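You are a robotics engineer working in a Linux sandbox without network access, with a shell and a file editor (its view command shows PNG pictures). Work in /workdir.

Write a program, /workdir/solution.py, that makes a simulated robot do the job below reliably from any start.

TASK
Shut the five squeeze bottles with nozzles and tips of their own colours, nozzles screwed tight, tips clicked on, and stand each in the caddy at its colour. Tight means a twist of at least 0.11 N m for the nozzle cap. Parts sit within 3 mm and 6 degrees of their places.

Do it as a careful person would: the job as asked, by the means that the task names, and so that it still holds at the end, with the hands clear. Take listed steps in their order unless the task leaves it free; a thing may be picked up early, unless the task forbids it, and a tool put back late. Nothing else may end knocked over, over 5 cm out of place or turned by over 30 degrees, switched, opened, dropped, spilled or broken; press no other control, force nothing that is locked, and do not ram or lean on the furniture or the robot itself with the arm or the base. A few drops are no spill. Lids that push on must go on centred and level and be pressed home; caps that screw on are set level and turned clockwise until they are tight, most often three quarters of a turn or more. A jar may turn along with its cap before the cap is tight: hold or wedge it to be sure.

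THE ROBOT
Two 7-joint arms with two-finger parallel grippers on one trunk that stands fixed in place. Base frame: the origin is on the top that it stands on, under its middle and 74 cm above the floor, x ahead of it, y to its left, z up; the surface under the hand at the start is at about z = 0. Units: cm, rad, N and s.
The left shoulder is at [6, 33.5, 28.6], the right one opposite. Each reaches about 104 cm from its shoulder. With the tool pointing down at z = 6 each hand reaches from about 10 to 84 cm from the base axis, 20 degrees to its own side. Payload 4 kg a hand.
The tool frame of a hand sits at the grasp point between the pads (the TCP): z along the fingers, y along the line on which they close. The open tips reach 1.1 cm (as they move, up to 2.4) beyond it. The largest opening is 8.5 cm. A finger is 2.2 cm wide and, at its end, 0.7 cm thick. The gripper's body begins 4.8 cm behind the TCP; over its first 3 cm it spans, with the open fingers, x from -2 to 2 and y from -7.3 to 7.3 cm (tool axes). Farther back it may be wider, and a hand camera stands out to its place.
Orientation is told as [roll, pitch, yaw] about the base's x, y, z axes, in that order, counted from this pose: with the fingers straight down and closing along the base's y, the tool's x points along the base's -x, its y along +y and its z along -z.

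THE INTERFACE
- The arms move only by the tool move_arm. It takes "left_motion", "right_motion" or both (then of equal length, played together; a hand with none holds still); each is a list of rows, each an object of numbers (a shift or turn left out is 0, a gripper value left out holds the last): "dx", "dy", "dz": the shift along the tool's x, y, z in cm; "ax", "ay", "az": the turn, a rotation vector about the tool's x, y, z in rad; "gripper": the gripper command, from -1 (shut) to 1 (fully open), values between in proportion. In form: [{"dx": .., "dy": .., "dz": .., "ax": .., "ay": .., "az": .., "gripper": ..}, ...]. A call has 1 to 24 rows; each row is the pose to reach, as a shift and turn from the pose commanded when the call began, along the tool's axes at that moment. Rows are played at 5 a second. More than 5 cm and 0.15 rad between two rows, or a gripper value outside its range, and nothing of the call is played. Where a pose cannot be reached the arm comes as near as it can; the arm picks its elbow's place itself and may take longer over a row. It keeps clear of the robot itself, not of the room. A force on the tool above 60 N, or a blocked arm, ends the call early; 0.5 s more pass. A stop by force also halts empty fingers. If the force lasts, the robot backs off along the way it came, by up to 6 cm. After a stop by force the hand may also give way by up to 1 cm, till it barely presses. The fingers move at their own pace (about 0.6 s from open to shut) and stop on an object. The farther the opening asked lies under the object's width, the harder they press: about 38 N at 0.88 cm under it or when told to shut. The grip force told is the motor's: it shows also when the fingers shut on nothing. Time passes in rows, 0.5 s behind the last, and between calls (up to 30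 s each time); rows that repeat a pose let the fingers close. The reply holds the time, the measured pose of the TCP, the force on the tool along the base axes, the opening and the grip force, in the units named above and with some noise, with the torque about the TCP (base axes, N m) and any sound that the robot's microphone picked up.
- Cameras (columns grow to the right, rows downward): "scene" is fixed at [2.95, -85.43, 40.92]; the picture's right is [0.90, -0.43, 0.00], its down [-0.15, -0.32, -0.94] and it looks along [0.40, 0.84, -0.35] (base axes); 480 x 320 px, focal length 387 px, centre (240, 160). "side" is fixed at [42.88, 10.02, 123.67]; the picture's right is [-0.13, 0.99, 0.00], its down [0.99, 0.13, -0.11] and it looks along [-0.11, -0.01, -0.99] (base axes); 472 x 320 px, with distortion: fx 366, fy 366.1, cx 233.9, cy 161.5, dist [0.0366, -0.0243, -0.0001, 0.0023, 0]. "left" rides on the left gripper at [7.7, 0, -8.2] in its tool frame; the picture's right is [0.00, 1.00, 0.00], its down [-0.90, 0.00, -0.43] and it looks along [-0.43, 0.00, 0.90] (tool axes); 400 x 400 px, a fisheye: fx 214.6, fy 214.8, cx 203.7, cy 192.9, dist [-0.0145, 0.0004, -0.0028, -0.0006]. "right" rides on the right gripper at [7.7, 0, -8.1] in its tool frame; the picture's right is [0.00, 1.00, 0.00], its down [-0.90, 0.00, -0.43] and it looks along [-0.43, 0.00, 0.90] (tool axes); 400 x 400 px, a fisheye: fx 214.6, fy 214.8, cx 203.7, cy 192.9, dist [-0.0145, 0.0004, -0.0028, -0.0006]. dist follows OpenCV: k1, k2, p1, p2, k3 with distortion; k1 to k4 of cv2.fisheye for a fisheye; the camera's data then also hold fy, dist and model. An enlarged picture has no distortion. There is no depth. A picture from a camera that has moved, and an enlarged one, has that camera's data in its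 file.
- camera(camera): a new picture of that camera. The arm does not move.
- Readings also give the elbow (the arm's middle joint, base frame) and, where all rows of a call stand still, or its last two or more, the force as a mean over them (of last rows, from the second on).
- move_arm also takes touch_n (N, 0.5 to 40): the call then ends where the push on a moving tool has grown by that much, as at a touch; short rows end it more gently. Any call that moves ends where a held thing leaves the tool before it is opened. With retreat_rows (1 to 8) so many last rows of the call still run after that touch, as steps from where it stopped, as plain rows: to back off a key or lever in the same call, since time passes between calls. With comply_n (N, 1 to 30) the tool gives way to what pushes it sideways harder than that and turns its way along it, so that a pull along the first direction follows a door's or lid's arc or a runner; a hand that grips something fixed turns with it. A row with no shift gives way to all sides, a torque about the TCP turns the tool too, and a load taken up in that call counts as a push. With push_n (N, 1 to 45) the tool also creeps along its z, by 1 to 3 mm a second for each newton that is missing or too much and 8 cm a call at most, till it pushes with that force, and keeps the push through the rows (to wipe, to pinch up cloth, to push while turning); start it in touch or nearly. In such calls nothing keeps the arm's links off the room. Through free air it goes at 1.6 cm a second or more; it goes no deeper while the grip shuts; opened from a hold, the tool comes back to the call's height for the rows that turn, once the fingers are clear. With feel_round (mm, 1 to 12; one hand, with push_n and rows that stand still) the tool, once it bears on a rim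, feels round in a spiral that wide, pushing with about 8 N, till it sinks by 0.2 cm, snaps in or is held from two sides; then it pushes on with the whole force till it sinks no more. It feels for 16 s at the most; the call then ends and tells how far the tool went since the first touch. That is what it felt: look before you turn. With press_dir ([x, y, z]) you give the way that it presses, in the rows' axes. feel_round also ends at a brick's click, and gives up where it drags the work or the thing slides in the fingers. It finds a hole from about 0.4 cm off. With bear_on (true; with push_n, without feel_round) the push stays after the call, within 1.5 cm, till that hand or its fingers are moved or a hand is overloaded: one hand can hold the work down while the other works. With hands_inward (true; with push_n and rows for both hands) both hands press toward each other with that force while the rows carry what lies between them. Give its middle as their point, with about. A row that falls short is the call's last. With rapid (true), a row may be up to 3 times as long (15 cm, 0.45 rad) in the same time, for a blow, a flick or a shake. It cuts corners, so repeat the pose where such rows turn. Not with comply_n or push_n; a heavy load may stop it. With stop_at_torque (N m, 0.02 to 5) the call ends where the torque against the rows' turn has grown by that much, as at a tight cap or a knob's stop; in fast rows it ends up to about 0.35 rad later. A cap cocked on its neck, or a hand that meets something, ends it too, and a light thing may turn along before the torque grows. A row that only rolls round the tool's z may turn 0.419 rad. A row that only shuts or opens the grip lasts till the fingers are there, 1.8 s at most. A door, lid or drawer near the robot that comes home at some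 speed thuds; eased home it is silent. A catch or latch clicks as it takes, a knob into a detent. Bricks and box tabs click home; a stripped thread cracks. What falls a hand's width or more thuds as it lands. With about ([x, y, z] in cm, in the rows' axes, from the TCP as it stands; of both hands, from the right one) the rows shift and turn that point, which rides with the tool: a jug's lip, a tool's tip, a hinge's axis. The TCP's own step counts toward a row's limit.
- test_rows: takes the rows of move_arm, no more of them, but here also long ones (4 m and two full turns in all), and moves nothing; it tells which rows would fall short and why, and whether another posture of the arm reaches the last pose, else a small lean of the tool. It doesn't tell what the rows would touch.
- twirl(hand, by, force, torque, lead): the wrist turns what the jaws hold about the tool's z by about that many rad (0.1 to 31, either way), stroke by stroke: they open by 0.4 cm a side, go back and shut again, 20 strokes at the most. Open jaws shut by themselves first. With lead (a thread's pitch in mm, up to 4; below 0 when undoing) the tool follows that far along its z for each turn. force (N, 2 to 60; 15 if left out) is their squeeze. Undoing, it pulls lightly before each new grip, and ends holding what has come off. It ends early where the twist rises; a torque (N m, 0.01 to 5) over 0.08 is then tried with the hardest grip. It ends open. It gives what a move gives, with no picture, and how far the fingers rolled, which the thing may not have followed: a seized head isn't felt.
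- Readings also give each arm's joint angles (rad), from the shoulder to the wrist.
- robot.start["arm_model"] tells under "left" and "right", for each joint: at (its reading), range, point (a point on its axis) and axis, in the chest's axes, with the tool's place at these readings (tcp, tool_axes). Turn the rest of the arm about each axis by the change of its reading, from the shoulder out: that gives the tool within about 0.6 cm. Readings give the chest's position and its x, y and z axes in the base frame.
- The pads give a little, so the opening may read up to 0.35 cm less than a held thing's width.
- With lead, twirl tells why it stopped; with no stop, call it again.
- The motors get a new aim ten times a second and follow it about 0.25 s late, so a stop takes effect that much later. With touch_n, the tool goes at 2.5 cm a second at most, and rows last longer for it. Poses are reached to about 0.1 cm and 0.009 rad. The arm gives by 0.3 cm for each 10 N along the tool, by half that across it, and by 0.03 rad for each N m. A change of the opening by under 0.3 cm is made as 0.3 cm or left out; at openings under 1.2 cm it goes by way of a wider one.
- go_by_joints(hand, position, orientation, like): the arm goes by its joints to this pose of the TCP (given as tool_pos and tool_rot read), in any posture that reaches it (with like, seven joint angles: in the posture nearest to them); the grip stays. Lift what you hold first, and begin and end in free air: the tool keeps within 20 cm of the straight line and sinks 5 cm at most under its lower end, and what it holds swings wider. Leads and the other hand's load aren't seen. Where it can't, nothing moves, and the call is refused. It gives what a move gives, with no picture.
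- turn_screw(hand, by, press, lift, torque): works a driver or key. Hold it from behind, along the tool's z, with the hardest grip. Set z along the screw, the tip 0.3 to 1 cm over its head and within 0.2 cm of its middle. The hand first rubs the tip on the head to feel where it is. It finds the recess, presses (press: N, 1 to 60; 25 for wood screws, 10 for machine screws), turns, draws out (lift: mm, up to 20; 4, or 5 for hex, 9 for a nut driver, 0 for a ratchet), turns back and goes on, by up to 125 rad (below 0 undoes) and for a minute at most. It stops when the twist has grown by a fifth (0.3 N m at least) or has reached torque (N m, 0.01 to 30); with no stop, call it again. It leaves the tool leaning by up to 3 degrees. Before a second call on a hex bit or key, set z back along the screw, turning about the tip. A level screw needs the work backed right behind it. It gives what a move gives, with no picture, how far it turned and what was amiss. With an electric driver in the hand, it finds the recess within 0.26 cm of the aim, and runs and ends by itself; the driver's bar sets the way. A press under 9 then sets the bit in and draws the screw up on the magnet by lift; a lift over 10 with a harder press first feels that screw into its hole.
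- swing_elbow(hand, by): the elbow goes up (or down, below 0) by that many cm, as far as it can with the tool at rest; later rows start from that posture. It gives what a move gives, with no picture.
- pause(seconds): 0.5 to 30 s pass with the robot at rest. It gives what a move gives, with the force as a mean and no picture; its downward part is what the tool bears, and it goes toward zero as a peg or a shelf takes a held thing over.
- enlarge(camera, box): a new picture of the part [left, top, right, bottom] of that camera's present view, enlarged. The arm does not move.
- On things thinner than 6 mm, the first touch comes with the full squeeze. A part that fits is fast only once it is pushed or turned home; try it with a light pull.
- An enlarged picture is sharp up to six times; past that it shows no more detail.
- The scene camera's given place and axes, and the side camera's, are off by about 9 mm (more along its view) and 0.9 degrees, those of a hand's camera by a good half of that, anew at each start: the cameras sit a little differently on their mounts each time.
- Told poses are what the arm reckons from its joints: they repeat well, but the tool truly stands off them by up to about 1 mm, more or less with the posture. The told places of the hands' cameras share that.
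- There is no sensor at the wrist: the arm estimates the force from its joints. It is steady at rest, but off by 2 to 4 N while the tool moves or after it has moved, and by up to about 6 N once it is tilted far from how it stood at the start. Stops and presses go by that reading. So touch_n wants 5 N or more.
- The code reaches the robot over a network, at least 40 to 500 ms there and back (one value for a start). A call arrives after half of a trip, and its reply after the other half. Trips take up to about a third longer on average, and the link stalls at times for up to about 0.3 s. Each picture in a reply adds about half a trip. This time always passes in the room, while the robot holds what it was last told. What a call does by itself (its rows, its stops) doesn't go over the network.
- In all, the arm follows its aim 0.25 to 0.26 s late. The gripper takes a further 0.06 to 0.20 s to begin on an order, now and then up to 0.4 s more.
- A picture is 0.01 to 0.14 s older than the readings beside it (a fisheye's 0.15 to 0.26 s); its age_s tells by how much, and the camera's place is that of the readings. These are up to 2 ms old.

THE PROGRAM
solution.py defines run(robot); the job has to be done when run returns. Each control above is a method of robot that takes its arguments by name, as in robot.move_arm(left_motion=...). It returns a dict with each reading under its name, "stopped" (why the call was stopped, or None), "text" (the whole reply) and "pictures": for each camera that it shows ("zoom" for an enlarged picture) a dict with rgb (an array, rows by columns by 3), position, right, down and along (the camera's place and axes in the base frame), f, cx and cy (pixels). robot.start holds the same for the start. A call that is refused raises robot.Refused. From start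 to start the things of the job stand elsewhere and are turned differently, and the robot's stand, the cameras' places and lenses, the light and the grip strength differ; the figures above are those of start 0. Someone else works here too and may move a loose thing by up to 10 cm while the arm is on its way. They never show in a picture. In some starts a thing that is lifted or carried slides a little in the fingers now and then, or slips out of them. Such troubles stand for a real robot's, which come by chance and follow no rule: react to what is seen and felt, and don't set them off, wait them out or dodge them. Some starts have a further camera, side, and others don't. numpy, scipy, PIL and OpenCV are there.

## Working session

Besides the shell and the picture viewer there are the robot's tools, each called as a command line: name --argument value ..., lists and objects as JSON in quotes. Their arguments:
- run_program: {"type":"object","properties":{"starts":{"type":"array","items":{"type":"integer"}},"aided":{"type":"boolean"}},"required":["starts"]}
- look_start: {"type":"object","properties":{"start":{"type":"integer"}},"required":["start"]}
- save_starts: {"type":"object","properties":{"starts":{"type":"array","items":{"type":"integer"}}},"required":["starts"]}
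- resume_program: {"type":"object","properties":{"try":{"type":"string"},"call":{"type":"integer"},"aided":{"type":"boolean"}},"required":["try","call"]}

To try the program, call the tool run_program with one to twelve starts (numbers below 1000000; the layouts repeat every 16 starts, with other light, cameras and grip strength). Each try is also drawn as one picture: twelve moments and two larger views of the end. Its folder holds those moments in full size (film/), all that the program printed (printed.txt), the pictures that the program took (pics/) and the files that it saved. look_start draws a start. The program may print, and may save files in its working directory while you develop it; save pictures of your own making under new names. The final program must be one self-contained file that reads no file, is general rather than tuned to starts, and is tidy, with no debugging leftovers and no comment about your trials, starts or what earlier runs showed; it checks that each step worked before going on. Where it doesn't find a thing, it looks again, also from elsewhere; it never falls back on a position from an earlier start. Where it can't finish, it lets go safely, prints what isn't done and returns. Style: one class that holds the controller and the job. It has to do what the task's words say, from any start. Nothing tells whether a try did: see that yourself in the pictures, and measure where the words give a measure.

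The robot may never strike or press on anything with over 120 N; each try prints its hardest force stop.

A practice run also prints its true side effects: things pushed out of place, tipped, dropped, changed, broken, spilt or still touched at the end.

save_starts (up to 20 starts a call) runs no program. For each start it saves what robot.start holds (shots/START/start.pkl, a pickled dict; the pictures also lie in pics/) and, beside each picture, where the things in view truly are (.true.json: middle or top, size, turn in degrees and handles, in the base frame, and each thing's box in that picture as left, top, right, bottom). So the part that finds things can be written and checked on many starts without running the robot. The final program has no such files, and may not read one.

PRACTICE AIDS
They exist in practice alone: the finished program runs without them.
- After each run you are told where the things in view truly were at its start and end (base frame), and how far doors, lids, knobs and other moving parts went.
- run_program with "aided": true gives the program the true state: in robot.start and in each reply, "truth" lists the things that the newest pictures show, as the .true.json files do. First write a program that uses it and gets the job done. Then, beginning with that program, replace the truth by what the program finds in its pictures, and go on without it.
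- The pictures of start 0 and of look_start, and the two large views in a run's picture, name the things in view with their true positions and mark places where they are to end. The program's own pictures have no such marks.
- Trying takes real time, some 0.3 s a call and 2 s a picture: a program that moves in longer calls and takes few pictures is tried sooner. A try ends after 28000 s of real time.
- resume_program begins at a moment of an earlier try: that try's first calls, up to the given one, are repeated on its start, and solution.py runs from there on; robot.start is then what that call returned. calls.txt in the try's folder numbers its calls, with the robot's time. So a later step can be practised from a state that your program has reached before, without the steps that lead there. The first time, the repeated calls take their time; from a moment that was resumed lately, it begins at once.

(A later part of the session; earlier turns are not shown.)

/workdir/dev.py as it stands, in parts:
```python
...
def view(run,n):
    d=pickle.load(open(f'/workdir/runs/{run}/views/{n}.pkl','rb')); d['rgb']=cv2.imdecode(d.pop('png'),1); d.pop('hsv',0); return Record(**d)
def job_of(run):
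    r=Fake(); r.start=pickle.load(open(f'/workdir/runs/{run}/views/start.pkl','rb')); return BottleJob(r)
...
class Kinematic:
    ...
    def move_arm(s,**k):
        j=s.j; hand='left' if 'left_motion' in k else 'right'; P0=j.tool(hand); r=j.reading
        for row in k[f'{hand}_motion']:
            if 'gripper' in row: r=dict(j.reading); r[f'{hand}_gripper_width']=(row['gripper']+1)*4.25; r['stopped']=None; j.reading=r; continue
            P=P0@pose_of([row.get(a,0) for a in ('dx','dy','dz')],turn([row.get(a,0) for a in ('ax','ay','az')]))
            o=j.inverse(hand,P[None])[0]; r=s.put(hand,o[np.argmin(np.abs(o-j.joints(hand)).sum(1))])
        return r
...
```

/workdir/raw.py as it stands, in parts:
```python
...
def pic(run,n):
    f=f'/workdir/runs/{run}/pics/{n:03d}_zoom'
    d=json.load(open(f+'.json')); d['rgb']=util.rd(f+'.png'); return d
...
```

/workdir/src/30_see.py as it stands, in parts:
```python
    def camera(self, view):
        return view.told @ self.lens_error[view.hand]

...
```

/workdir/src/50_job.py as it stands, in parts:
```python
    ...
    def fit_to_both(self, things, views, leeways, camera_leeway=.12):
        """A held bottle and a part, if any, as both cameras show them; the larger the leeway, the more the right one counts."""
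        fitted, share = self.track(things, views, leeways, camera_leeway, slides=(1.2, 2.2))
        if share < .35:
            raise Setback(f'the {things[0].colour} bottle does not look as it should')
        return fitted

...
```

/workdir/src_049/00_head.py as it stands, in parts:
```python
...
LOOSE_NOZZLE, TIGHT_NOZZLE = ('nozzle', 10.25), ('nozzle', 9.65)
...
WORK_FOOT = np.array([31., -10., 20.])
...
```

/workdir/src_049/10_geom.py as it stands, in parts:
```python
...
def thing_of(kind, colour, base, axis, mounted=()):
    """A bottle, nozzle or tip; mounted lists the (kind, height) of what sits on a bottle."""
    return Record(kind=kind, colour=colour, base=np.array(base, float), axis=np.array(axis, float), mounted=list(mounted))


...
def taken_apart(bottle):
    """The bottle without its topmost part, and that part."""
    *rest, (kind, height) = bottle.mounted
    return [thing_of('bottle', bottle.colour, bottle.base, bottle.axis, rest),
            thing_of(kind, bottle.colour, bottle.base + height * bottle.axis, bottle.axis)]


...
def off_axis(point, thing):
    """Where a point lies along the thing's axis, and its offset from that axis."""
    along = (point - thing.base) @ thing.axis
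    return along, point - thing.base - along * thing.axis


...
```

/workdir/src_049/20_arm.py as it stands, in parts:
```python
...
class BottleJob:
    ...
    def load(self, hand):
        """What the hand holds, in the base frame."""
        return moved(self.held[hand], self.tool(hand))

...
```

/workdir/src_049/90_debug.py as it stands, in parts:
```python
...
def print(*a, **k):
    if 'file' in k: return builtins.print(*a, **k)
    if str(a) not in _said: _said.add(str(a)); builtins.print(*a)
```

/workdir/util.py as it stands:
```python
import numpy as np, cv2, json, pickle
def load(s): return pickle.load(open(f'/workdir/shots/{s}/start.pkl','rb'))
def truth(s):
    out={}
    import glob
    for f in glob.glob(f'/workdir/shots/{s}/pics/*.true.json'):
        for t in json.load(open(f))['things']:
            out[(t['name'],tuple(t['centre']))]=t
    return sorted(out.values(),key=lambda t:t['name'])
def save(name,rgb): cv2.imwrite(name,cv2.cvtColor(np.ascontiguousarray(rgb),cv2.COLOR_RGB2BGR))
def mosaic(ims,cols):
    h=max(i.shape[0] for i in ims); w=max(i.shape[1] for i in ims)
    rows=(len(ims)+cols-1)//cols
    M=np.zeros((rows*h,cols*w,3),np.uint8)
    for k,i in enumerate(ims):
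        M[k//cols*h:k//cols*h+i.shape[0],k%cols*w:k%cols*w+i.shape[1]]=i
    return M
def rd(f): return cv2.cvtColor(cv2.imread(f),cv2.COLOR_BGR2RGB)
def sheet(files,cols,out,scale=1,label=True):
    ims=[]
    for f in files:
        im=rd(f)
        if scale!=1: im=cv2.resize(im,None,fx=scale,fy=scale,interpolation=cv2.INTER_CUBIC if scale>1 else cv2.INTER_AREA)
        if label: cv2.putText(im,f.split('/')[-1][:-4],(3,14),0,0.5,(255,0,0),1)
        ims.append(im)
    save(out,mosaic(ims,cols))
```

View /workdir/v/a.png

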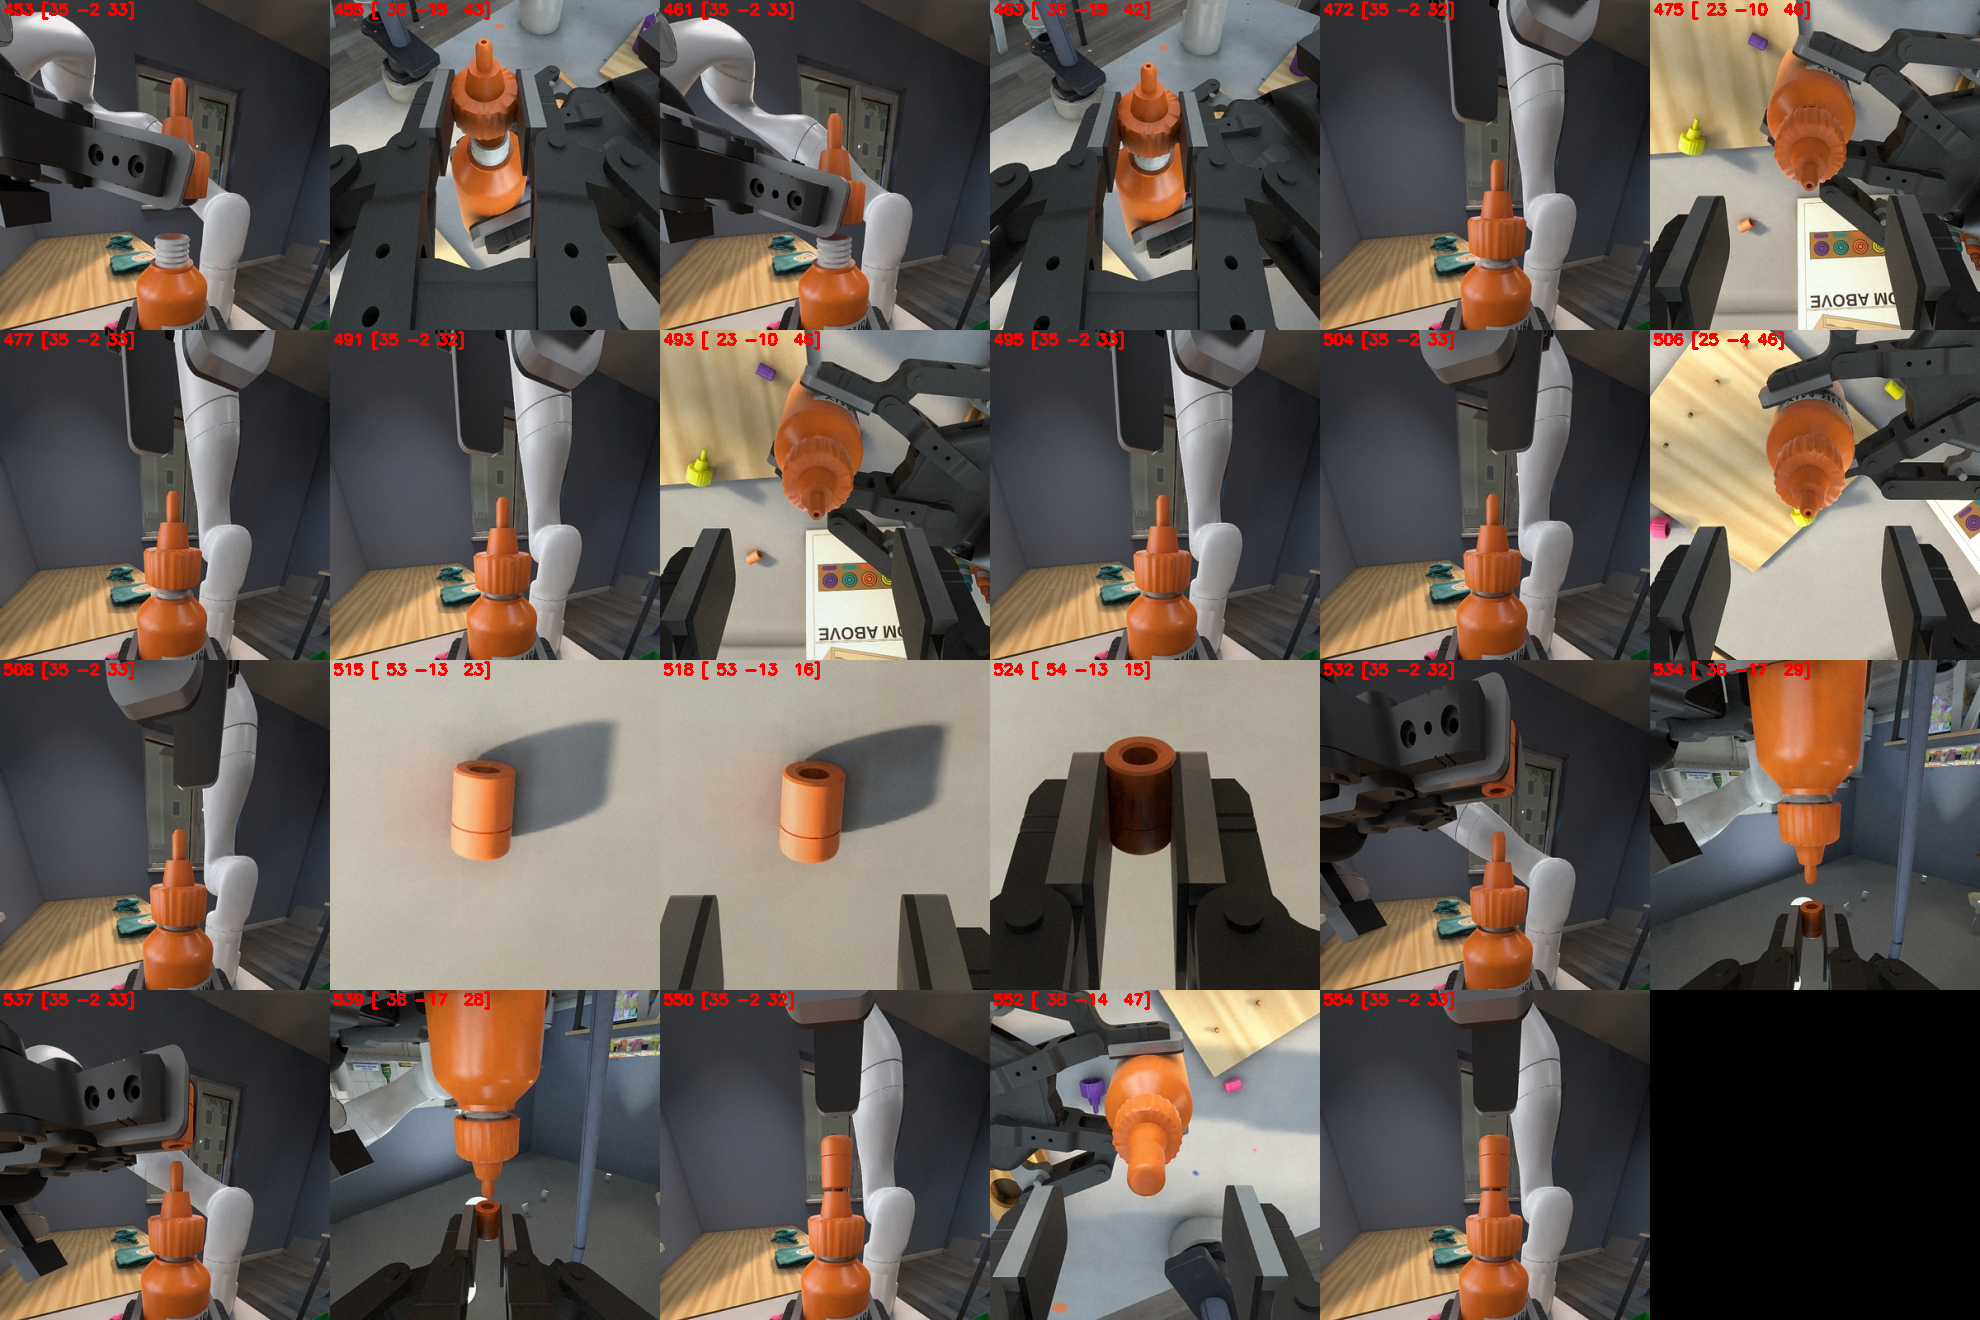

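```bash
cd /workdir && python - <<'E'
s=open('v/calls4006.txt').read().split()
print(' '.join(s[395:466]))
from raw import *
run='049_start4006'
ims=[]
for n in (472,491,504,508,211,234,252,266):
    im=pic(run,n)['rgb']; h=len(im); im=cv2.resize(im[int(.45*h):,int(.25*h):int(.8*h)],(480,480),interpolation=cv2.INTER_CUBIC); cv2.putText(im,str(n),(3,20),0,.7,(255,0,0),2); ims.append(im)
print(h)
save('v/a.png',mosaic(ims,4))
E
cat src/90_debug.py
```

```text
397e0.1 398m2.1 399m3.4 400m1.4 401m1.0 402p1.1 403e0.1 404j4.3 405j3.7 406m0.8 407j3.0 408m0.7 409m1.2 410p1.1 411e0.1 412p1.1 413e0.1 414m2.6 415m0.8 416m0.8 417m0.8 418p1.0 419e0.1 420p1.2 421e0.1 422m5.8 423m1.2 424m1.1 425j3.0 426m0.8 427m0.9 428m1.0 429p1.1 430e0.1 431p1.1 432e0.1 433p4.1 434e0.1 435m1.0 436m0.8 437m3.2 438m1.8 439m7.9 440m1.2 441m1.1 442j13.8 443m0.7 444m1.0 445m1.0 446p1.1 447e0.1 448p1.1 449e0.1 450p3.7 451e0.1 452m1.0 453m3.2 454m1.6 455m1.7 456m1.8 457m1.4 458m1.0 459p1.1 460e0.0 461p1.2 462e0.0 463p4.1 464e0.1 465m1.4 466m1.7 467j2.5
400


# ---- development only
import pickle, time, traceback, os
np.set_printoptions(precision=2, suppress=True, linewidth=220)
LOG = open('log.txt', 'w', buffering=1)
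def log(*a): print(*a, file=LOG)
MAX_SETBACKS = 12
STATE = Record(quiet=False, setbacks=0, calls=0, truth={}, views=0, depth=0)
def show(t):
    return f'{t.kind[0]}:{t.colour} {t.base} {t.axis} {[h for _, h in t.mounted] or ""}' if t else 'None'
def truth_error(t):
    name = {'bottle': 'squeeze bottle', 'nozzle': 'nozzle cap', 'tip': 'tip cap'}[t.kind]
    c = t.base + t.axis * LENGTH[t.kind] / 2
    tt = [u for u in STATE.truth if u['name'] == name]
    if not tt: return ''
    u = min(tt, key=lambda u: np.linalg.norm(c - u['centre']))
    return f' err {c - u["centre"]} tilt {u["tilt"]}'
def brief(v):
    if isinstance(v, Record) and hasattr(v, 'kind'): return show(v) + truth_error(v)
    if isinstance(v, Record) and hasattr(v, 'rgb'): return f'v{getattr(v, "number", "")}'
    if isinstance(v, Record): return '{' + ' '.join(f'{k}={brief(x)}' for k, x in vars(v).items() if k not in ('poses', 'origins', 'rays', 'pixel', 'from_left')) + '}'
    if isinstance(v, np.ndarray) and v.shape == (4, 4): return f'<{v[:3, 3]} x{v[:3, 0]} z{v[:3, 2]}>'
    if isinstance(v, np.ndarray) and v.size > 12: return 'array'
    if isinstance(v, (list, tuple)): return '[' + ', '.join(brief(x) for x in v) + ']'
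    if isinstance(v, (float, np.floating)): return f'{v:.2f}'
    if callable(v): return ''
    return str(v)
def wrap(name, args=True, result=True):
    f = getattr(BottleJob, name)
    def g(self, *a, **k):
        head = f'{self.reading["clock"]:.0f}s #{STATE.calls} ' + ' ' * STATE.depth + name
        if args: log(head, brief(a)[1:-1][:args if args > 1 else 200])
        STATE.depth += 1
        try: r = f(self, *a, **k)
        finally: STATE.depth -= 1
        if result and r is not None or result == 2: log(head, '->', brief(r))
        return r
    setattr(BottleJob, name, g)
for n in 'first_look survey search rearrange put_down hold_up_lying hold_up_standing mount screw_on set_aside press_tip stand_in_caddy take_stock empty_hands recover finish release'.split(): wrap(n, 60, False)
for n in 'make_way choose_grasp examine fit_to_both feel close_on sight_hole find_caddy'.split(): wrap(n, False, 2)
wrap('travel', 80, False)
_call = BottleJob.call
def call(self, control, **k):
    STATE.calls += 1
    try: r = _call(self, control, **k)
    except Setback as e:
        log(f'#{STATE.calls} refused' if isinstance(e, NoWay) else f'#{STATE.calls} !! {e}'); raise
    if r.get('truth'): STATE.truth = r['truth']
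    if k.get('right_motion') and set(k['right_motion'][0]) == {'az', 'dz'}:
        log(f'#{STATE.calls} turn', self.last_moment, r['left_moment'][2], r['right_moment'][2], '%.2f' % self.twist(), r['right_tool_rot'][2], r['right_tool_pos'], (r['stopped'] or '')[:18])
    self.last_moment = self.reading['left_moment'][2]
    if r.get('heard') or control == 'twirl' or 'push_n' in k or (r.get('stopped') and 'touch_n' not in k):
        log(f'{r["clock"]:.0f}s #{STATE.calls} ** {control}', k.get('push_n', ''), r.get('heard'), r.get('stopped'), r.get('fingers rolled', ''), r['right_tool_pos'], r['right_force'], r['right_moment'])
    return r
BottleJob.call = call
os.makedirs('views', exist_ok=True)
_way = BottleJob.way
def way(self, hand, goal, gap):
    t = time.process_time(); r = _way(self, hand, goal, gap)
    if not r or len(r) > 2: log(f'#{STATE.calls} way {hand} gap {gap:.1f} corners {r and len(r)} cpu {time.process_time() - t:.0f}', self.joints(hand), goal, self.joints(OTHER[hand]))
    return r
BottleJob.way = way
def keep(name):
    f = getattr(BottleJob, name)
    def g(self, *a):
        v = f(self, *a); STATE.views += 1; v.number = STATE.views
        d = {k: x for k, x in vars(v).items() if k not in ('rgb', 'masks')}
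        d['png'] = cv2.imencode('.png', v.rgb)[1]; d['truth'] = STATE.truth; d['lens'] = self.lens_error
        d['held'] = {h: self.held[h] and self.load(h) for h in HANDS}; d['things'] = self.things; d['caddy'] = self.caddy
        pickle.dump(d, open(f'views/{v.number}.pkl', 'wb'))
        return v
    setattr(BottleJob, name, g)
keep('wide_view'); keep('close_view')
_fit = BottleJob.track
def fit(self, things, *a, **k):
    r = _fit(self, things, *a, **k)
    if not STATE.quiet: log(f'      fit v{STATE.views} share {r[1]:.2f}', *[f'{t.kind[0]} moved {middle(t) - middle(o)} {np.degrees(angle_between(t.axis, o.axis)):.1f}deg' for t, o in zip(r[0], things)])
    return r
BottleJob.track = fit
_examine = BottleJob.examine
def examine(self, *a):
    STATE.quiet = True
    try: return _examine(self, *a)
    finally: STATE.quiet = False
BottleJob.examine = examine
_update = BottleJob.update
def update(self, views):
    before = {k: t for k, t in self.things.items() if k not in self.lost}
    _update(self, views)
    for k, t in self.things.items():
        if k in self.lost: log('    lost', k)
        elif before.get(k) is not t: log('    found', show(t))
BottleJob.update = update
_advance = BottleJob.advance
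def advance(self, colour):
    pickle.dump({k: v for k, v in vars(self).items() if k not in ('robot', 'heights', 'swollen', 'reading')}, open(f'views/state{STATE.calls}.pkl', 'wb'))
    try: _advance(self, colour)
    except Setback as e:
        log('!! SETBACK', e); STATE.setbacks += 1
        if STATE.setbacks > MAX_SETBACKS: raise RuntimeError('too many setbacks')
        raise
BottleJob.advance = advance
def run(robot):
    job = BottleJob(robot)
    pickle.dump(robot.start, open('views/start.pkl', 'wb'))
    t = time.process_time()
    try: MAIN(job)
    except Exception as e: log(traceback.format_exc()); print('EXC', repr(e))
    print(f'clock {job.reading["clock"]:.0f} calls {STATE.calls} cpu {time.process_time() - t:.0f}')
MAIN = BottleJob.run
import builtins
_said = set()
def print(*a, **k):
    if 'file' in k: return builtins.print(*a, **k)
    if str(a) not in _said: _said.add(str(a)); builtins.print(*a)
```

View /workdir/v/a.png

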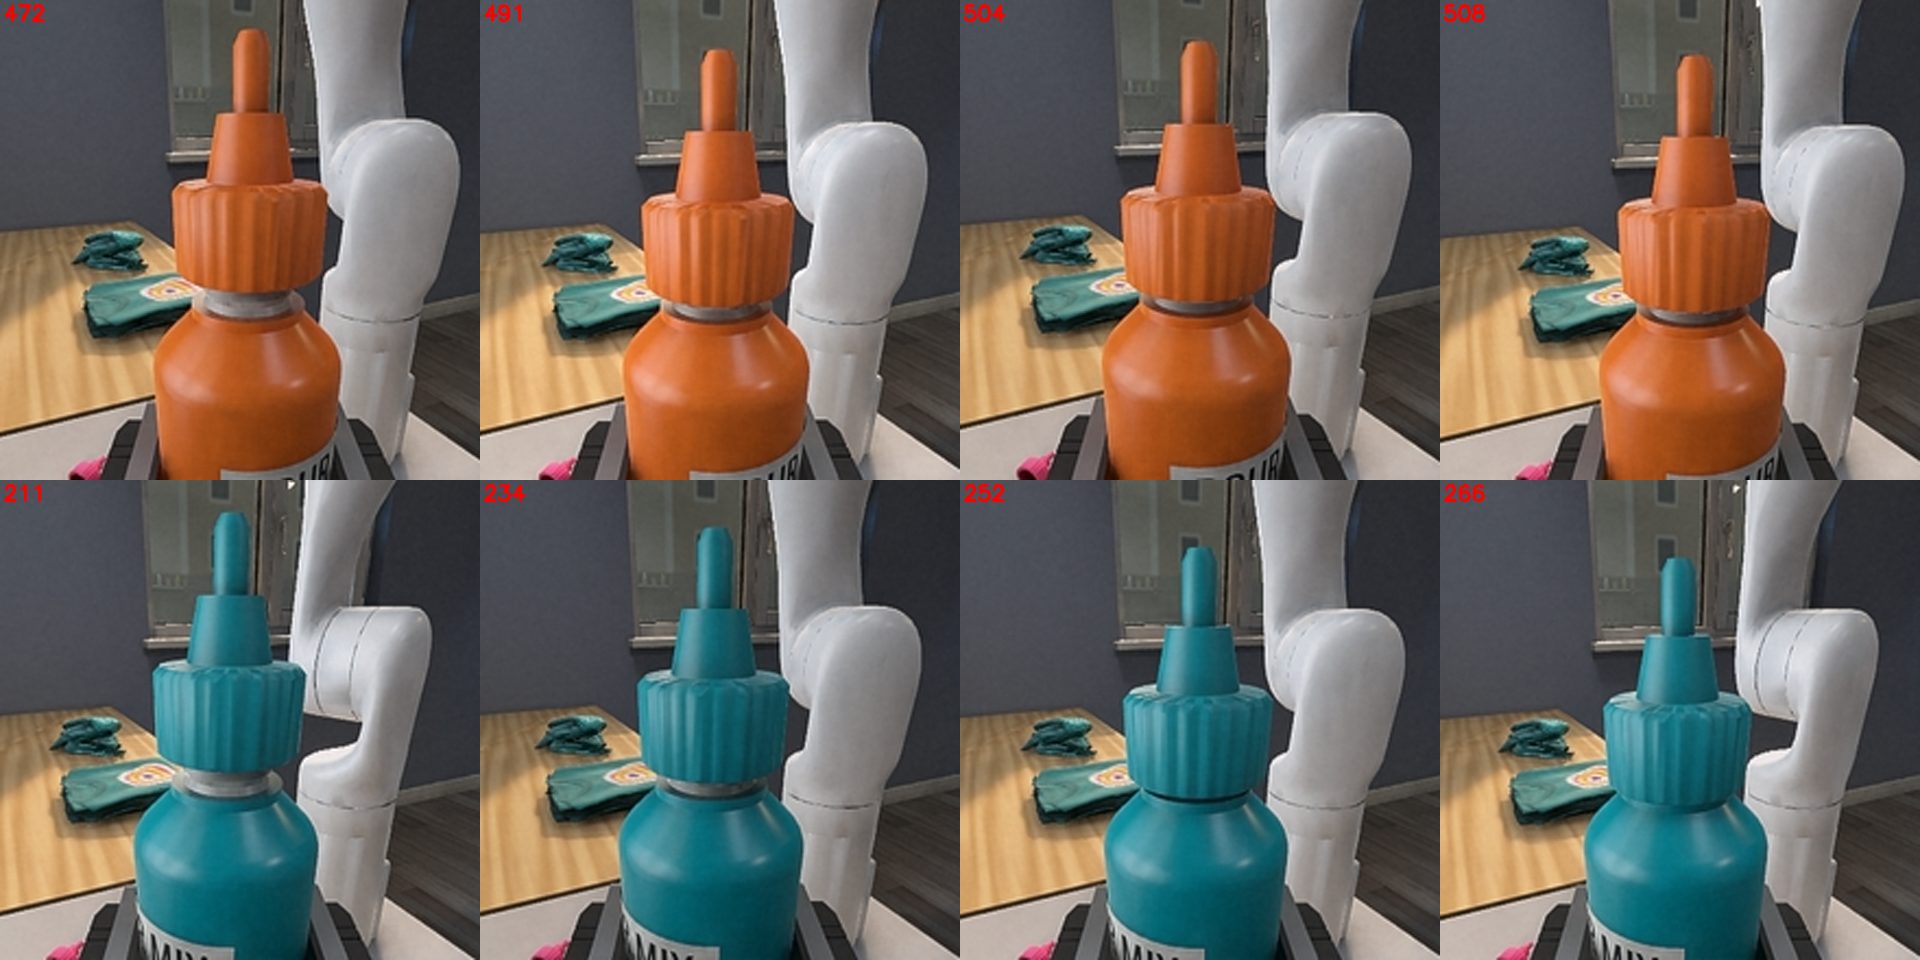

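```bash
cd /workdir && cp solution.py final_049.py && cat > solution.py <<'E'
import numpy as np
def run(robot):
    def show(tag, r):
        print(tag, r['clock'], r.get('stopped'), r.get('heard'), 'L', r['left_moment'], r['left_force'], 'R', r['right_moment'], r['right_force'], r['right_tool_pos'], r['right_tool_rot'], r['right_gripper_width'], r['right_joint angles'][6], 'twist %.2f' % ((r['right_moment'][2] - r['left_moment'][2]) / 2))
    def turn(angle, rows, sink=0., **o):
        return robot.move_arm(right_motion=[{'az': t, 'dz': sink + t * .3 / (2 * np.pi)} for t in np.linspace(0, angle, rows).tolist()], **o)
    show('start', robot.start)
    r = turn(4.7, 24, .15, stop_at_torque=.3); show('stroke', r); print(r['text'][:600])
    show('short', turn(.25, 6))
    show('pause', robot.pause(seconds=1))
    show('short', turn(.25, 6))
    show('stroke', turn(3, 16, 0, stop_at_torque=.3))
    show('short', turn(.25, 6))
    robot.camera(camera='left')
E
```

```text
(no output)
```

resume_program --try "049_start4006" --call 454

```text
start 4006: the program ran to its end; ended at 681 s after 7 calls; force stops 0; side effects: sq orange is still touched; sq orange nozzle is still touched; picture: runs/050_start4006/film.png
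truly, at the start (base frame, cm): bottle caddy middle [32.6, 12.1, 2.1], turned -15.0 degrees; squeeze bottle middle [40.4, 45.6, 6.4], turned -68.0 degrees; squeeze bottle middle [34.7, 60.8, 5.5], turned 11.0 degrees; squeeze bottle middle [40.6, 37.0, 6.4], turned -83.0 degrees; squeeze bottle middle [23.7, 25.2, 5.5], turned 90.0 degrees; squeeze bottle middle [28.6, 39.7, 6.4], turned 32.0 degrees; nozzle cap middle [33.1, -39.9, 1.4], turned -137.0 degrees; tip cap middle [19.6, -13.6, 0.6], turned 170.0 degrees; nozzle cap middle [43.7, -23.4, 2.3], turned 161.0 degrees; tip cap middle [40.6, -6.3, 0.7], turned -174.0 degrees; nozzle cap middle [33.4, -27.8, 2.3], turned 17.0 degrees; tip cap middle [57.8, -19.1, 0.7], turned -57.0 degrees; nozzle cap middle [22.4, -16.7, 2.3], turned -157.0 degrees; tip cap middle [41.9, -35.6, 1.6], turned -37.0 degrees; nozzle cap middle [26.5, 0.8, 1.4], turned 154.0 degrees; tip cap middle [32.9, -15.6, 1.6], turned 61.0 degrees
truly, at the end (base frame, cm): bottle caddy middle [32.6, 12.1, 2.1], turned -15.0 degrees; squeeze bottle middle [40.4, 45.6, 6.4], turned -68.0 degrees; squeeze bottle middle [34.7, 60.8, 5.5], turned 11.0 degrees; squeeze bottle middle [31.2, -10.0, 25.1], turned -152.0 degrees; squeeze bottle middle [38.2, 11.6, 6.5], turned 133.0 degrees; squeeze bottle middle [28.6, 39.7, 6.4], turned 32.0 degrees; nozzle cap middle [33.1, -39.9, 1.4], turned -137.0 degrees; tip cap middle [19.6, -13.6, 0.6], turned 170.0 degrees; nozzle cap middle [43.6, -23.7, 2.3], turned -109.0 degrees; tip cap middle [40.6, -6.3, 0.7], turned -174.0 degrees; nozzle cap middle [31.2, -10.0, 31.4], turned 35.0 degrees; tip cap middle [57.8, -19.1, 0.7], turned -57.0 degrees; nozzle cap middle [38.2, 11.6, 12.7], turned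 -15.0 degrees; tip cap middle [38.2, 11.6, 14.4], turned 20.0 degrees; nozzle cap middle [26.5, 0.8, 1.4], turned 154.0 degrees; tip cap middle [33.2, -15.7, 1.5], turned -28.0 degrees
start 665.5 None None L [0.66, 0.28, 0.2] [1.3, 1.8, -2.9] R [0.0, -0.31, 0.26] [-1.0, -0.3, 1.0] [31.12, -9.84, 32.33] [-0.01, -0.012, -0.002] 2.76 2.103 twist 0.03
stroke 670.9 None None L [0.6, 0.21, 0.18] [1.7, 2.5, -6.2] R [0.06, -0.04, 0.27] [-0.2, -0.8, 3.1] [31.14, -9.88, 32.05] [-0.01, 0.007, 1.578] 2.76 -2.334 twist 0.05
clock: 670.9
left_tool_pos: [31.27, -9.5, 24.67]
left_tool_rot: [-1.094, 1.567, 0.042]
left_force: [1.7, 2.5, -6.2]
left_moment: [0.6, 0.21, 0.18]
left_gripper_width: 3.96
left_grasp_force: 40.1
left_joint angles: [-0.185, 1.127, -0.836, 1.967, -1.162, 0.918, 2.717]
left_elbow: [43.01, 40.7, 47.11]
right_tool_pos: [31.14, -9.88, 32.05]
right_tool_rot: [-0.01, 0.007, 1.578]
right_force: [-0.2, -0.8, 3.1]
right_moment: [0.06, -0.04, 0.27]
right_gripper_width: 2.76
right_grasp_force: 43.6
right_joint angles: [0.627, 0.089, -0.136, 1.724, 0.024, 1.326, -2.334]
right_elbow: [9.3, -31.3, 70.51]
righ
short 672.7 None None L [0.53, 0.09, 0.24] [0.8, 3.5, -5.5] R [0.09, 0.0, 0.04] [0.4, -0.2, 2.2] [31.13, -9.83, 32.05] [-0.013, 0.005, 1.328] 2.76 -2.583 twist -0.10
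pause 674.3 None None L [0.53, 0.1, 0.24] [1.0, 3.2, -5.6] R [0.1, 0.01, 0.02] [0.2, 0.0, 2.3] [31.12, -9.86, 32.05] [-0.013, 0.004, 1.328] 2.76 -2.581 twist -0.11
short 676.1 None None L [0.51, 0.02, 0.13] [1.2, 3.3, -5.8] R [0.12, -0.14, 0.12] [-0.7, -1.3, 3.6] [31.12, -9.84, 32.02] [-0.012, 0.002, 1.075] 2.76 -2.833 twist -0.01
stroke 680.0 None None L [0.63, 0.11, 0.2] [0.7, 1.5, -4.2] R [-0.13, -0.3, 0.05] [0.9, 1.7, 1.8] [31.16, -9.87, 31.95] [0.0, -0.016, -0.459] 2.76 -3.065 twist -0.08
short 681.2 None None L [0.79, 0.28, 0.01] [2.1, -0.5, -6.6] R [-0.14, -0.27, 0.23] [0.3, 4.0, 3.8] [31.14, -9.96, 31.89] [0.003, -0.012, -0.466] 2.76 -3.067 twist 0.11
```

```bash
cd /workdir && cp final_049.py solution.py && ls runs/*/log.txt | wc -l && for r in 048_start2004 048_start3073 048_start3031; do grep -E " turn |screw_on" runs/$r/log.txt | cut -c1-150; echo; done | head -120
```

```text
126
323s #180  screw_on 
#194 turn 0.56 0.49 0.09 -0.20 1.414 [30.99, -10.13, 32.13] 
#210 turn 0.55 0.8 0.04 -0.38 1.578 [30.98, -10.14, 32.11] 
#226 turn 0.67 0.75 -0.15 -0.45 2.958 [31.02, -10.12, 32.11] stopped in row 19 
#227 turn 0.75 0.24 0.34 0.05 2.724 [30.97, -10.12, 32.09] 
782s #417  screw_on 
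#432 turn 0.66 0.34 0.11 -0.12 1.504 [30.91, -10.01, 32.2] 
#449 turn 0.37 0.6 0.08 -0.26 1.581 [30.91, -10.15, 32.12] 
#466 turn 0.68 0.57 -0.07 -0.32 2.567 [30.97, -10.03, 32.16] stopped in row 19 
#467 turn 0.57 -0.05 0.53 0.29 2.33 [30.98, -10.0, 32.14] 
1273s #663  screw_on 
#677 turn 0.28 0.37 0.12 -0.12 1.503 [30.94, -10.18, 32.13] 
#697 turn 0.33 0.41 0.1 -0.15 1.571 [30.95, -10.18, 32.14] 
#713 turn 0.27 0.68 -0.09 -0.39 2.426 [30.95, -10.11, 32.1] stopped in row 22 
#714 turn 0.68 0.14 0.31 0.08 2.185 [30.94, -10.09, 32.08] 
1795s #919  screw_on 
#933 turn 0.46 0.3 0.03 -0.14 1.559 [31.12, -9.94, 32.29] 
#950 turn 0.42 0.31 0.03 -0.14 1.582 [31.09, -9.93, 32.22] 
#966 turn 0.15 0.47 -0.09 -0.28 2.929 [31.1, -9.86, 32.22] stopped in row 18 
#967 turn 0.47 -0.02 0.3 0.16 2.696 [31.01, -9.78, 32.21] 
2346s #1191  screw_on 
#1205 turn 0.35 0.42 0.03 -0.20 1.604 [30.98, -9.98, 32.29] 
#1222 turn 0.48 0.28 0.07 -0.11 1.58 [30.99, -9.89, 32.27] 
#1238 turn 0.24 0.65 -0.25 -0.45 2.995 [31.06, -9.86, 32.33] stopped in row 19 
#1239 turn 0.65 0.15 0.44 0.15 2.767 [30.94, -9.8, 32.25] 

246s #182  screw_on 
#196 turn 0.06 0.23 -0.12 -0.17 1.58 [31.21, -10.04, 32.04] 
#212 turn 0.2 0.16 -0.1 -0.13 1.582 [31.16, -10.04, 32.07] 
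#228 turn 0.22 0.52 -0.25 -0.39 3.068 [31.17, -10.04, 32.09] stopped in row 18 
#229 turn 0.52 -0.37 0.43 0.40 2.841 [31.14, -10.03, 32.08] 
687s #480  screw_on 
#494 turn -0.07 0.03 -0.12 -0.07 1.397 [31.18, -10.08, 31.68] 
#512 turn 0.09 -0.02 -0.03 -0.00 1.407 [31.23, -10.05, 31.63] 
#528 turn -0.07 0.34 -0.33 -0.34 3.115 [31.18, -10.08, 31.67] stopped in row 18 
#529 turn 0.34 -0.38 0.39 0.39 2.883 [31.2, -10.06, 31.66] 
1290s #888  screw_on 
#902 turn -0.05 0.11 -0.09 -0.10 1.557 [31.17, -10.07, 31.98] 
#918 turn -0.05 0.09 -0.12 -0.10 1.58 [31.11, -10.08, 32.08] 
#936 turn 0.08 0.23 -0.35 -0.29 -3.07 [31.09, -10.15, 32.13] stopped in row 17 
#937 turn 0.23 -0.5 0.3 0.40 2.985 [31.1, -10.12, 32.12] 
1728s #1166  screw_on 
#1180 turn 0.21 0.14 -0.13 -0.14 1.576 [31.19, -10.03, 32.15] 
#1197 turn 0.4 0.38 -0.13 -0.26 1.583 [31.25, -10.02, 32.13] 
#1213 turn 0.11 0.39 -0.3 -0.34 3.037 [31.29, -9.97, 32.39] stopped in row 19 
#1214 turn 0.39 -0.07 0.11 0.09 2.802 [31.21, -9.95, 32.35] 
2096s #1389  screw_on 
#1403 turn 0.2 0.09 -0.21 -0.15 1.496 [31.05, -10.11, 32.04] 
#1419 turn 0.14 0.1 -0.15 -0.12 1.372 [31.11, -10.09, 31.98] 
#1435 turn 0.13 0.34 -0.29 -0.32 3.044 [30.9, -10.01, 32.2] stopped in row 19 
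#1436 turn 0.34 -0.34 0.38 0.36 2.812 [30.87, -9.99, 32.16] 

256s #183  screw_on 
#197 turn -0.38 -0.38 -0.07 0.15 1.583 [30.94, -10.04, 32.13] 
#213 turn -0.06 -0.28 -0.07 0.11 1.583 [30.97, -9.97, 32.11] 
#229 turn -0.22 0.0 -0.38 -0.19 2.775 [30.97, -9.86, 32.17] stopped in row 18 
#230 turn 0.0 -0.76 0.21 0.48 2.547 [30.97, -9.87, 32.18] 
656s #451  screw_on 
#466 turn -0.06 -0.27 -0.09 0.09 1.508 [30.94, -10.17, 32.05] 
#482 turn -0.34 -0.38 -0.16 0.11 1.585 [30.96, -10.15, 31.99] 
#498 turn -0.19 -0.02 -0.31 -0.14 3.03 [30.88, -10.04, 32.06] stopped in row 19 
#499 turn -0.02 -0.46 0.41 0.43 2.789 [30.89, -10.02, 32.04] 
1032s #688  screw_on 
#702 turn -0.14 -0.15 -0.2 -0.03 1.581 [30.94, -10.09, 32.12] 
#720 turn 0.07 -0.39 -0.22 0.09 1.579 [30.92, -10.14, 32.13] 
#736 turn -0.17 -0.31 -0.16 0.07 -0.888 [30.85, -10.08, 32.29] stopped in row 6 (
#737 turn -0.31 -0.06 -0.21 -0.07 -1.139 [30.89, -10.06, 32.24] 
#753 turn -0.24 -0.1 -0.27 -0.09 -2.095 [30.85, -9.97, 32.15] stopped in row 12 
#754 turn -0.1 -0.77 0.23 0.50 -2.325 [30.83, -9.96, 32.16] 
1429s #948  screw_on 
#963 turn -0.08 -0.03 -0.2 -0.09 1.583 [30.88, -10.2, 32.14] 
#980 turn -0.17 -0.06 -0.13 -0.04 -0.639 [30.91, -10.18, 32.24] stopped in row 5 (
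#981 turn -0.06 -0.15 -0.05 0.05 -0.888 [30.95, -10.18, 32.15] 
#997 turn -0.07 -0.31 -0.09 0.11 1.51 [30.86, -10.15, 31.96] 
#1015 turn -0.36 0.51 -0.26 -0.39 -2.595 [30.84, -10.13, 32.13] stopped in row 16 
#1016 turn 0.51 -0.55 0.28 0.42 -2.822 [30.81, -10.11, 32.13] 
1848s #1215  screw_on 
#1229 turn -0.17 -0.16 0.05 0.11 1.506 [31.01, -9.93, 32.28] 
#1249 turn -0.06 -0.21 -0.21 0.00 1.567 [31.03, -9.95, 32.25] 
#1268 turn -0.17 -0.09 -0.18 -0.04 3.053 [30.9, -9.92, 32.33] stopped in row 18 
#1269 turn -0.09 -0.43 0.37 0.40 2.822 [30.95, -9.96, 32.31] 
```

```bash
cd /workdir && cat > t68.py <<'E'
"""Stroke statistics from the dev logs."""
import glob,re,numpy as np,collections
rows=[]
for f in sorted(glob.glob('runs/0[2-9]*/log.txt')):
    if int(f[5:8])<28: continue
    cur=None
    for l in open(f):
        if 'screw_on' in l: cur=[]; rows.append((f[5:-8],cur))
        m=re.match(r'#(\d+) turn (\S+) (\S+) (\S+) (\S+) (\S+) \[.*\] ?(stopped in row (\d+))?',l)
        if m and cur is not None: cur.append((int(m[1]),float(m[5]),float(m[6]),int(m[8]) if m[8] else None,float(m[3]),float(m[4])))
false,true,tot=[],[],[]
for run,c in rows:
    total=0; k=0; ev=[]
    while k<len(c):
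        n,tw,yaw,row,_,_=c[k]
        if row and k+1<len(c):
            total+=row*4.7/23+.25; ev.append((round(total,1),round(c[k+1][1]-tw,2),round(-(c[k+1][4]-c[k][4]),2),round(c[k+1][5]-c[k][5],2))); k+=2
        else: total+=4.7; k+=1
    if ev:
        true.append(ev[-1]); false+=ev[:-1]
        if len(ev)>1 or ev[-1][0]<12 or ev[-1][1]<.35: print(run,round(total,1),ev)
    else: print(run,'no stop',round(total,1))
true=np.array(true); false=np.array(false)
print(len(true),len(false))
print('true',np.percentile(true,[0,1,5,25,50,75,95,100],axis=0).round(2))
print('false',np.percentile(false,[0,5,25,50,75,95,100],axis=0).round(2))
E
python t68.py
```

```text
028_start10 no stop 0
028_start12 no stop 0
028_start13 no stop 0
028_start5 no stop 0
028_start5 no stop 0
028_start7 no stop 0
028_start8 no stop 0
029_start12 13.3 [(13.3, 0.29, 0.24, 0.35)]
029_start2 13.3 [(13.3, 0.32, 0.29, 0.37)]
029_start3 no stop 4.7
029_start3 8.6 [(8.6, 0.8, 0.82, 0.77)]
029_start6 14.2 [(8.4, -0.04, -0.03, -0.04), (14.2, 0.61, 0.63, 0.57)]
029_start6 13.8 [(9.0, 0.02, 0.06, -0.02), (13.8, 0.69, 0.67, 0.72)]
029_start6 13.6 [(1.9, -0.06, 0.02, -0.14), (13.6, 0.36, 0.34, 0.39)]
033_start0 13.5 [(13.5, 0.34, 0.32, 0.36)]
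033_start1 no stop 9.4
033_start1 13.8 [(10.5, 0.07, 0.04, 0.1), (13.8, 0.28, 0.21, 0.34)]
033_start13 13.5 [(13.5, 0.33, 0.29, 0.39)]
033_start7 14.4 [(14.4, 0.23, 0.06, 0.4)]
033_start9 no stop 4.7
033_start9 8.8 [(8.8, 0.3, 0.34, 0.25)]
033_start9 14.0 [(6.4, 0.0, -0.0, 0.0), (14.0, 0.46, 0.53, 0.39)]
037_start14 13.6 [(5.0, 0.09, 0.05, 0.11), (13.6, 0.31, 0.24, 0.38)]
037_start14 13.1 [(13.1, 0.3, 0.37, 0.24)]
037_start16 13.3 [(13.3, 0.32, 0.25, 0.39)]
037_start22 14.2 [(13.3, 0.13, 0.09, 0.15), (14.2, 0.43, 0.46, 0.41)]
037_start30 13.5 [(13.5, 0.28, 0.08, 0.47)]
037_start30 14.6 [(14.6, 0.3, 0.21, 0.39)]
037_start41 no stop 0
037_start41 14.2 [(5.8, 0.16, 0.04, 0.3), (14.2, 0.57, 0.56, 0.58)]
037_start44 14.6 [(14.6, 0.34, 0.17, 0.52)]
037_start44 14.0 [(3.5, -0.02, 0.02, -0.06), (14.0, 0.7, 0.79, 0.6)]
048_start2005 14.2 [(9.2, 0.11, 0.04, 0.18), (14.2, 0.42, 0.59, 0.25)]
048_start2005 14.4 [(8.0, -0.02, 0.04, -0.07), (9.5, -0.08, -0.05, -0.11), (14.4, 0.67, 0.63, 0.71)]
048_start2005 14.0 [(10.5, 0.04, 0.02, 0.06), (14.0, 0.34, 0.29, 0.4)]
048_start2011 14.0 [(10.5, 0.01, 0.11, -0.08), (14.0, 0.36, 0.25, 0.47)]
048_start3006 13.1 [(13.1, 0.28, 0.26, 0.3)]
048_start3006 13.8 [(6.0, 0.16, 0.05, 0.27), (13.8, 0.64, 0.65, 0.63)]
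048_start3031 13.6 [(10.9, -0.14, -0.25, -0.05), (13.6, 0.59, 0.67, 0.5)]
048_start3031 14.2 [(6.0, 0.09, 0.09, 0.08), (14.2, 0.81, 1.06, 0.54)]
048_start3064 14.0 [(0.9, -0.03, 0.02, -0.07), (14.0, 0.57, 0.52, 0.61)]
048_start3081 13.3 [(13.3, 0.33, 0.25, 0.41)]
048_start3085 13.8 [(2.7, 0.02, 0.03, 0.0), (13.8, 0.55, 0.59, 0.52)]
048_start3085 12.9 [(12.9, 0.3, 0.15, 0.43)]
209 19
true [[ 8.6   0.23  0.06  0.24]
 [12.92  0.28  0.15  0.25]
 [13.1   0.32  0.25  0.34]
 [13.3   0.45  0.43  0.42]
 [13.5   0.54  0.53  0.53]
 [13.5   0.63  0.66  0.63]
 [14.16  0.74  0.83  0.77]
 [15.    0.87  1.06  0.85]]
false [[ 0.9  -0.14 -0.25 -0.14]
 [ 1.8  -0.09 -0.07 -0.11]
 [ 5.4  -0.02  0.02 -0.06]
 [ 8.    0.02  0.04  0.  ]
 [10.    0.09  0.05  0.11]
 [11.14  0.16  0.09  0.27]
 [13.3   0.16  0.11  0.3 ]]
```

```bash
cd /workdir && cat > t69.py <<'E'
"""Visual checks of the nozzle's height, on logged pairs of views."""
from dev import *
import os
out=[]
runs=[os.path.basename(d) for p in ('033','037','048') for d in sorted(glob.glob(f'runs/{p}_*'))][int(sys.argv[1])::2]
for run in runs:
    j=job_of(run); N=len(glob.glob(f'runs/{run}/views/[0-9]*.pkl')); prev=None; count=0
    for n in range(15,N+1):
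        d=pickle.load(open(f'runs/{run}/views/{n}.pkl','rb'))
        b=d['held']['left']
        ok=b and not d['held']['right'] and len(b.mounted)==1 and 'hands' in d
        if ok and d['hand']=='right' and prev==n-1 and np.linalg.norm(b.base-WORK_FOOT)<3 and np.linalg.norm(d['told'][:2,3]-WORK_FOOT[:2])<12:
            V=[view(run,n-1),view(run,n)]; j.lens_error=d['lens']
            T=[u for u in V[0].truth+V[1].truth if np.linalg.norm(np.array(u['centre'][:2])-WORK_FOOT[:2])<2 and u['centre'][2]>20]
            tb=[u for u in T if u['name']=='squeeze bottle']; tn=[u for u in T if u['name']=='nozzle cap']
            if tb and tn:
                true=tn[-1]['centre'][2]-2-(tb[-1]['centre'][2]-5.5)
                out.append((run,n,b,true))
        prev=n if ok and d['hand']=='left' else None
pickle.dump(out,open(f't69_{sys.argv[1]}.pkl','wb')); print(len(out),np.unique(np.round([o[3] for o in out],1),return_counts=True))
E
export OMP_NUM_THREADS=1 OPENBLAS_NUM_THREADS=1; python t69.py 0 & python t69.py 1; wait
```

```text
366 (array([ 9.6,  9.7,  9.8,  9.9, 10. , 10.1, 10.2, 10.3]), array([27, 64, 74, 18, 57, 35, 24, 67]))
367 (array([ 9.6,  9.7,  9.8,  9.9, 10. , 10.1, 10.2, 10.3]), array([41, 55, 76, 15, 54, 36, 34, 56]))
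```

```bash
cd /workdir && cat > t70.py <<'E'
from dev import *
out=[]; jobs={}
for run,n,b,true in pickle.load(open(f't69_{sys.argv[1]}.pkl','rb')):
    if true>10.15: continue
    j=jobs.setdefault(run,None) or job_of(run); jobs[run]=j
    V=[view(run,n-1),view(run,n)]; j.lens_error=V[0].lens; res=[]
    for state in (TIGHT_NOZZLE,LOOSE_NOZZLE):
        bottle=thing_of('bottle',b.colour,b.base,b.axis,[state])
        try:
            bottle,=j.fit_to_both([bottle],V,[(.04,.2,.04)])
            bottle,part=j.fit_to_both(taken_apart(bottle),V,[(.04,.2,.015),(.2,.2,.03)])
            res.append(off_axis(part.base,bottle)[0])
        except Setback: res.append(np.nan)
        if state==TIGHT_NOZZLE: fitted=bottle
    out.append((run,n,fitted,true,res))
pickle.dump(out,open(f't70_{sys.argv[1]}.pkl','wb'))
E
export OMP_NUM_THREADS=1 OPENBLAS_NUM_THREADS=1; (timeout 570 python t70.py 0 & timeout 570 python t70.py 1; wait); ls t70_*
```

```text
ls: cannot access 't70_*': No such file or directory
```

```bash
cd /workdir && sed -i 's/for state in (TIGHT_NOZZLE,LOOSE_NOZZLE)/for state in (TIGHT_NOZZLE,)/' t70.py && export OMP_NUM_THREADS=1 OPENBLAS_NUM_THREADS=1; (python t70.py 0 & python t70.py 1; wait); ls t70_*
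```

```text
t70_0.pkl
t70_1.pkl
```

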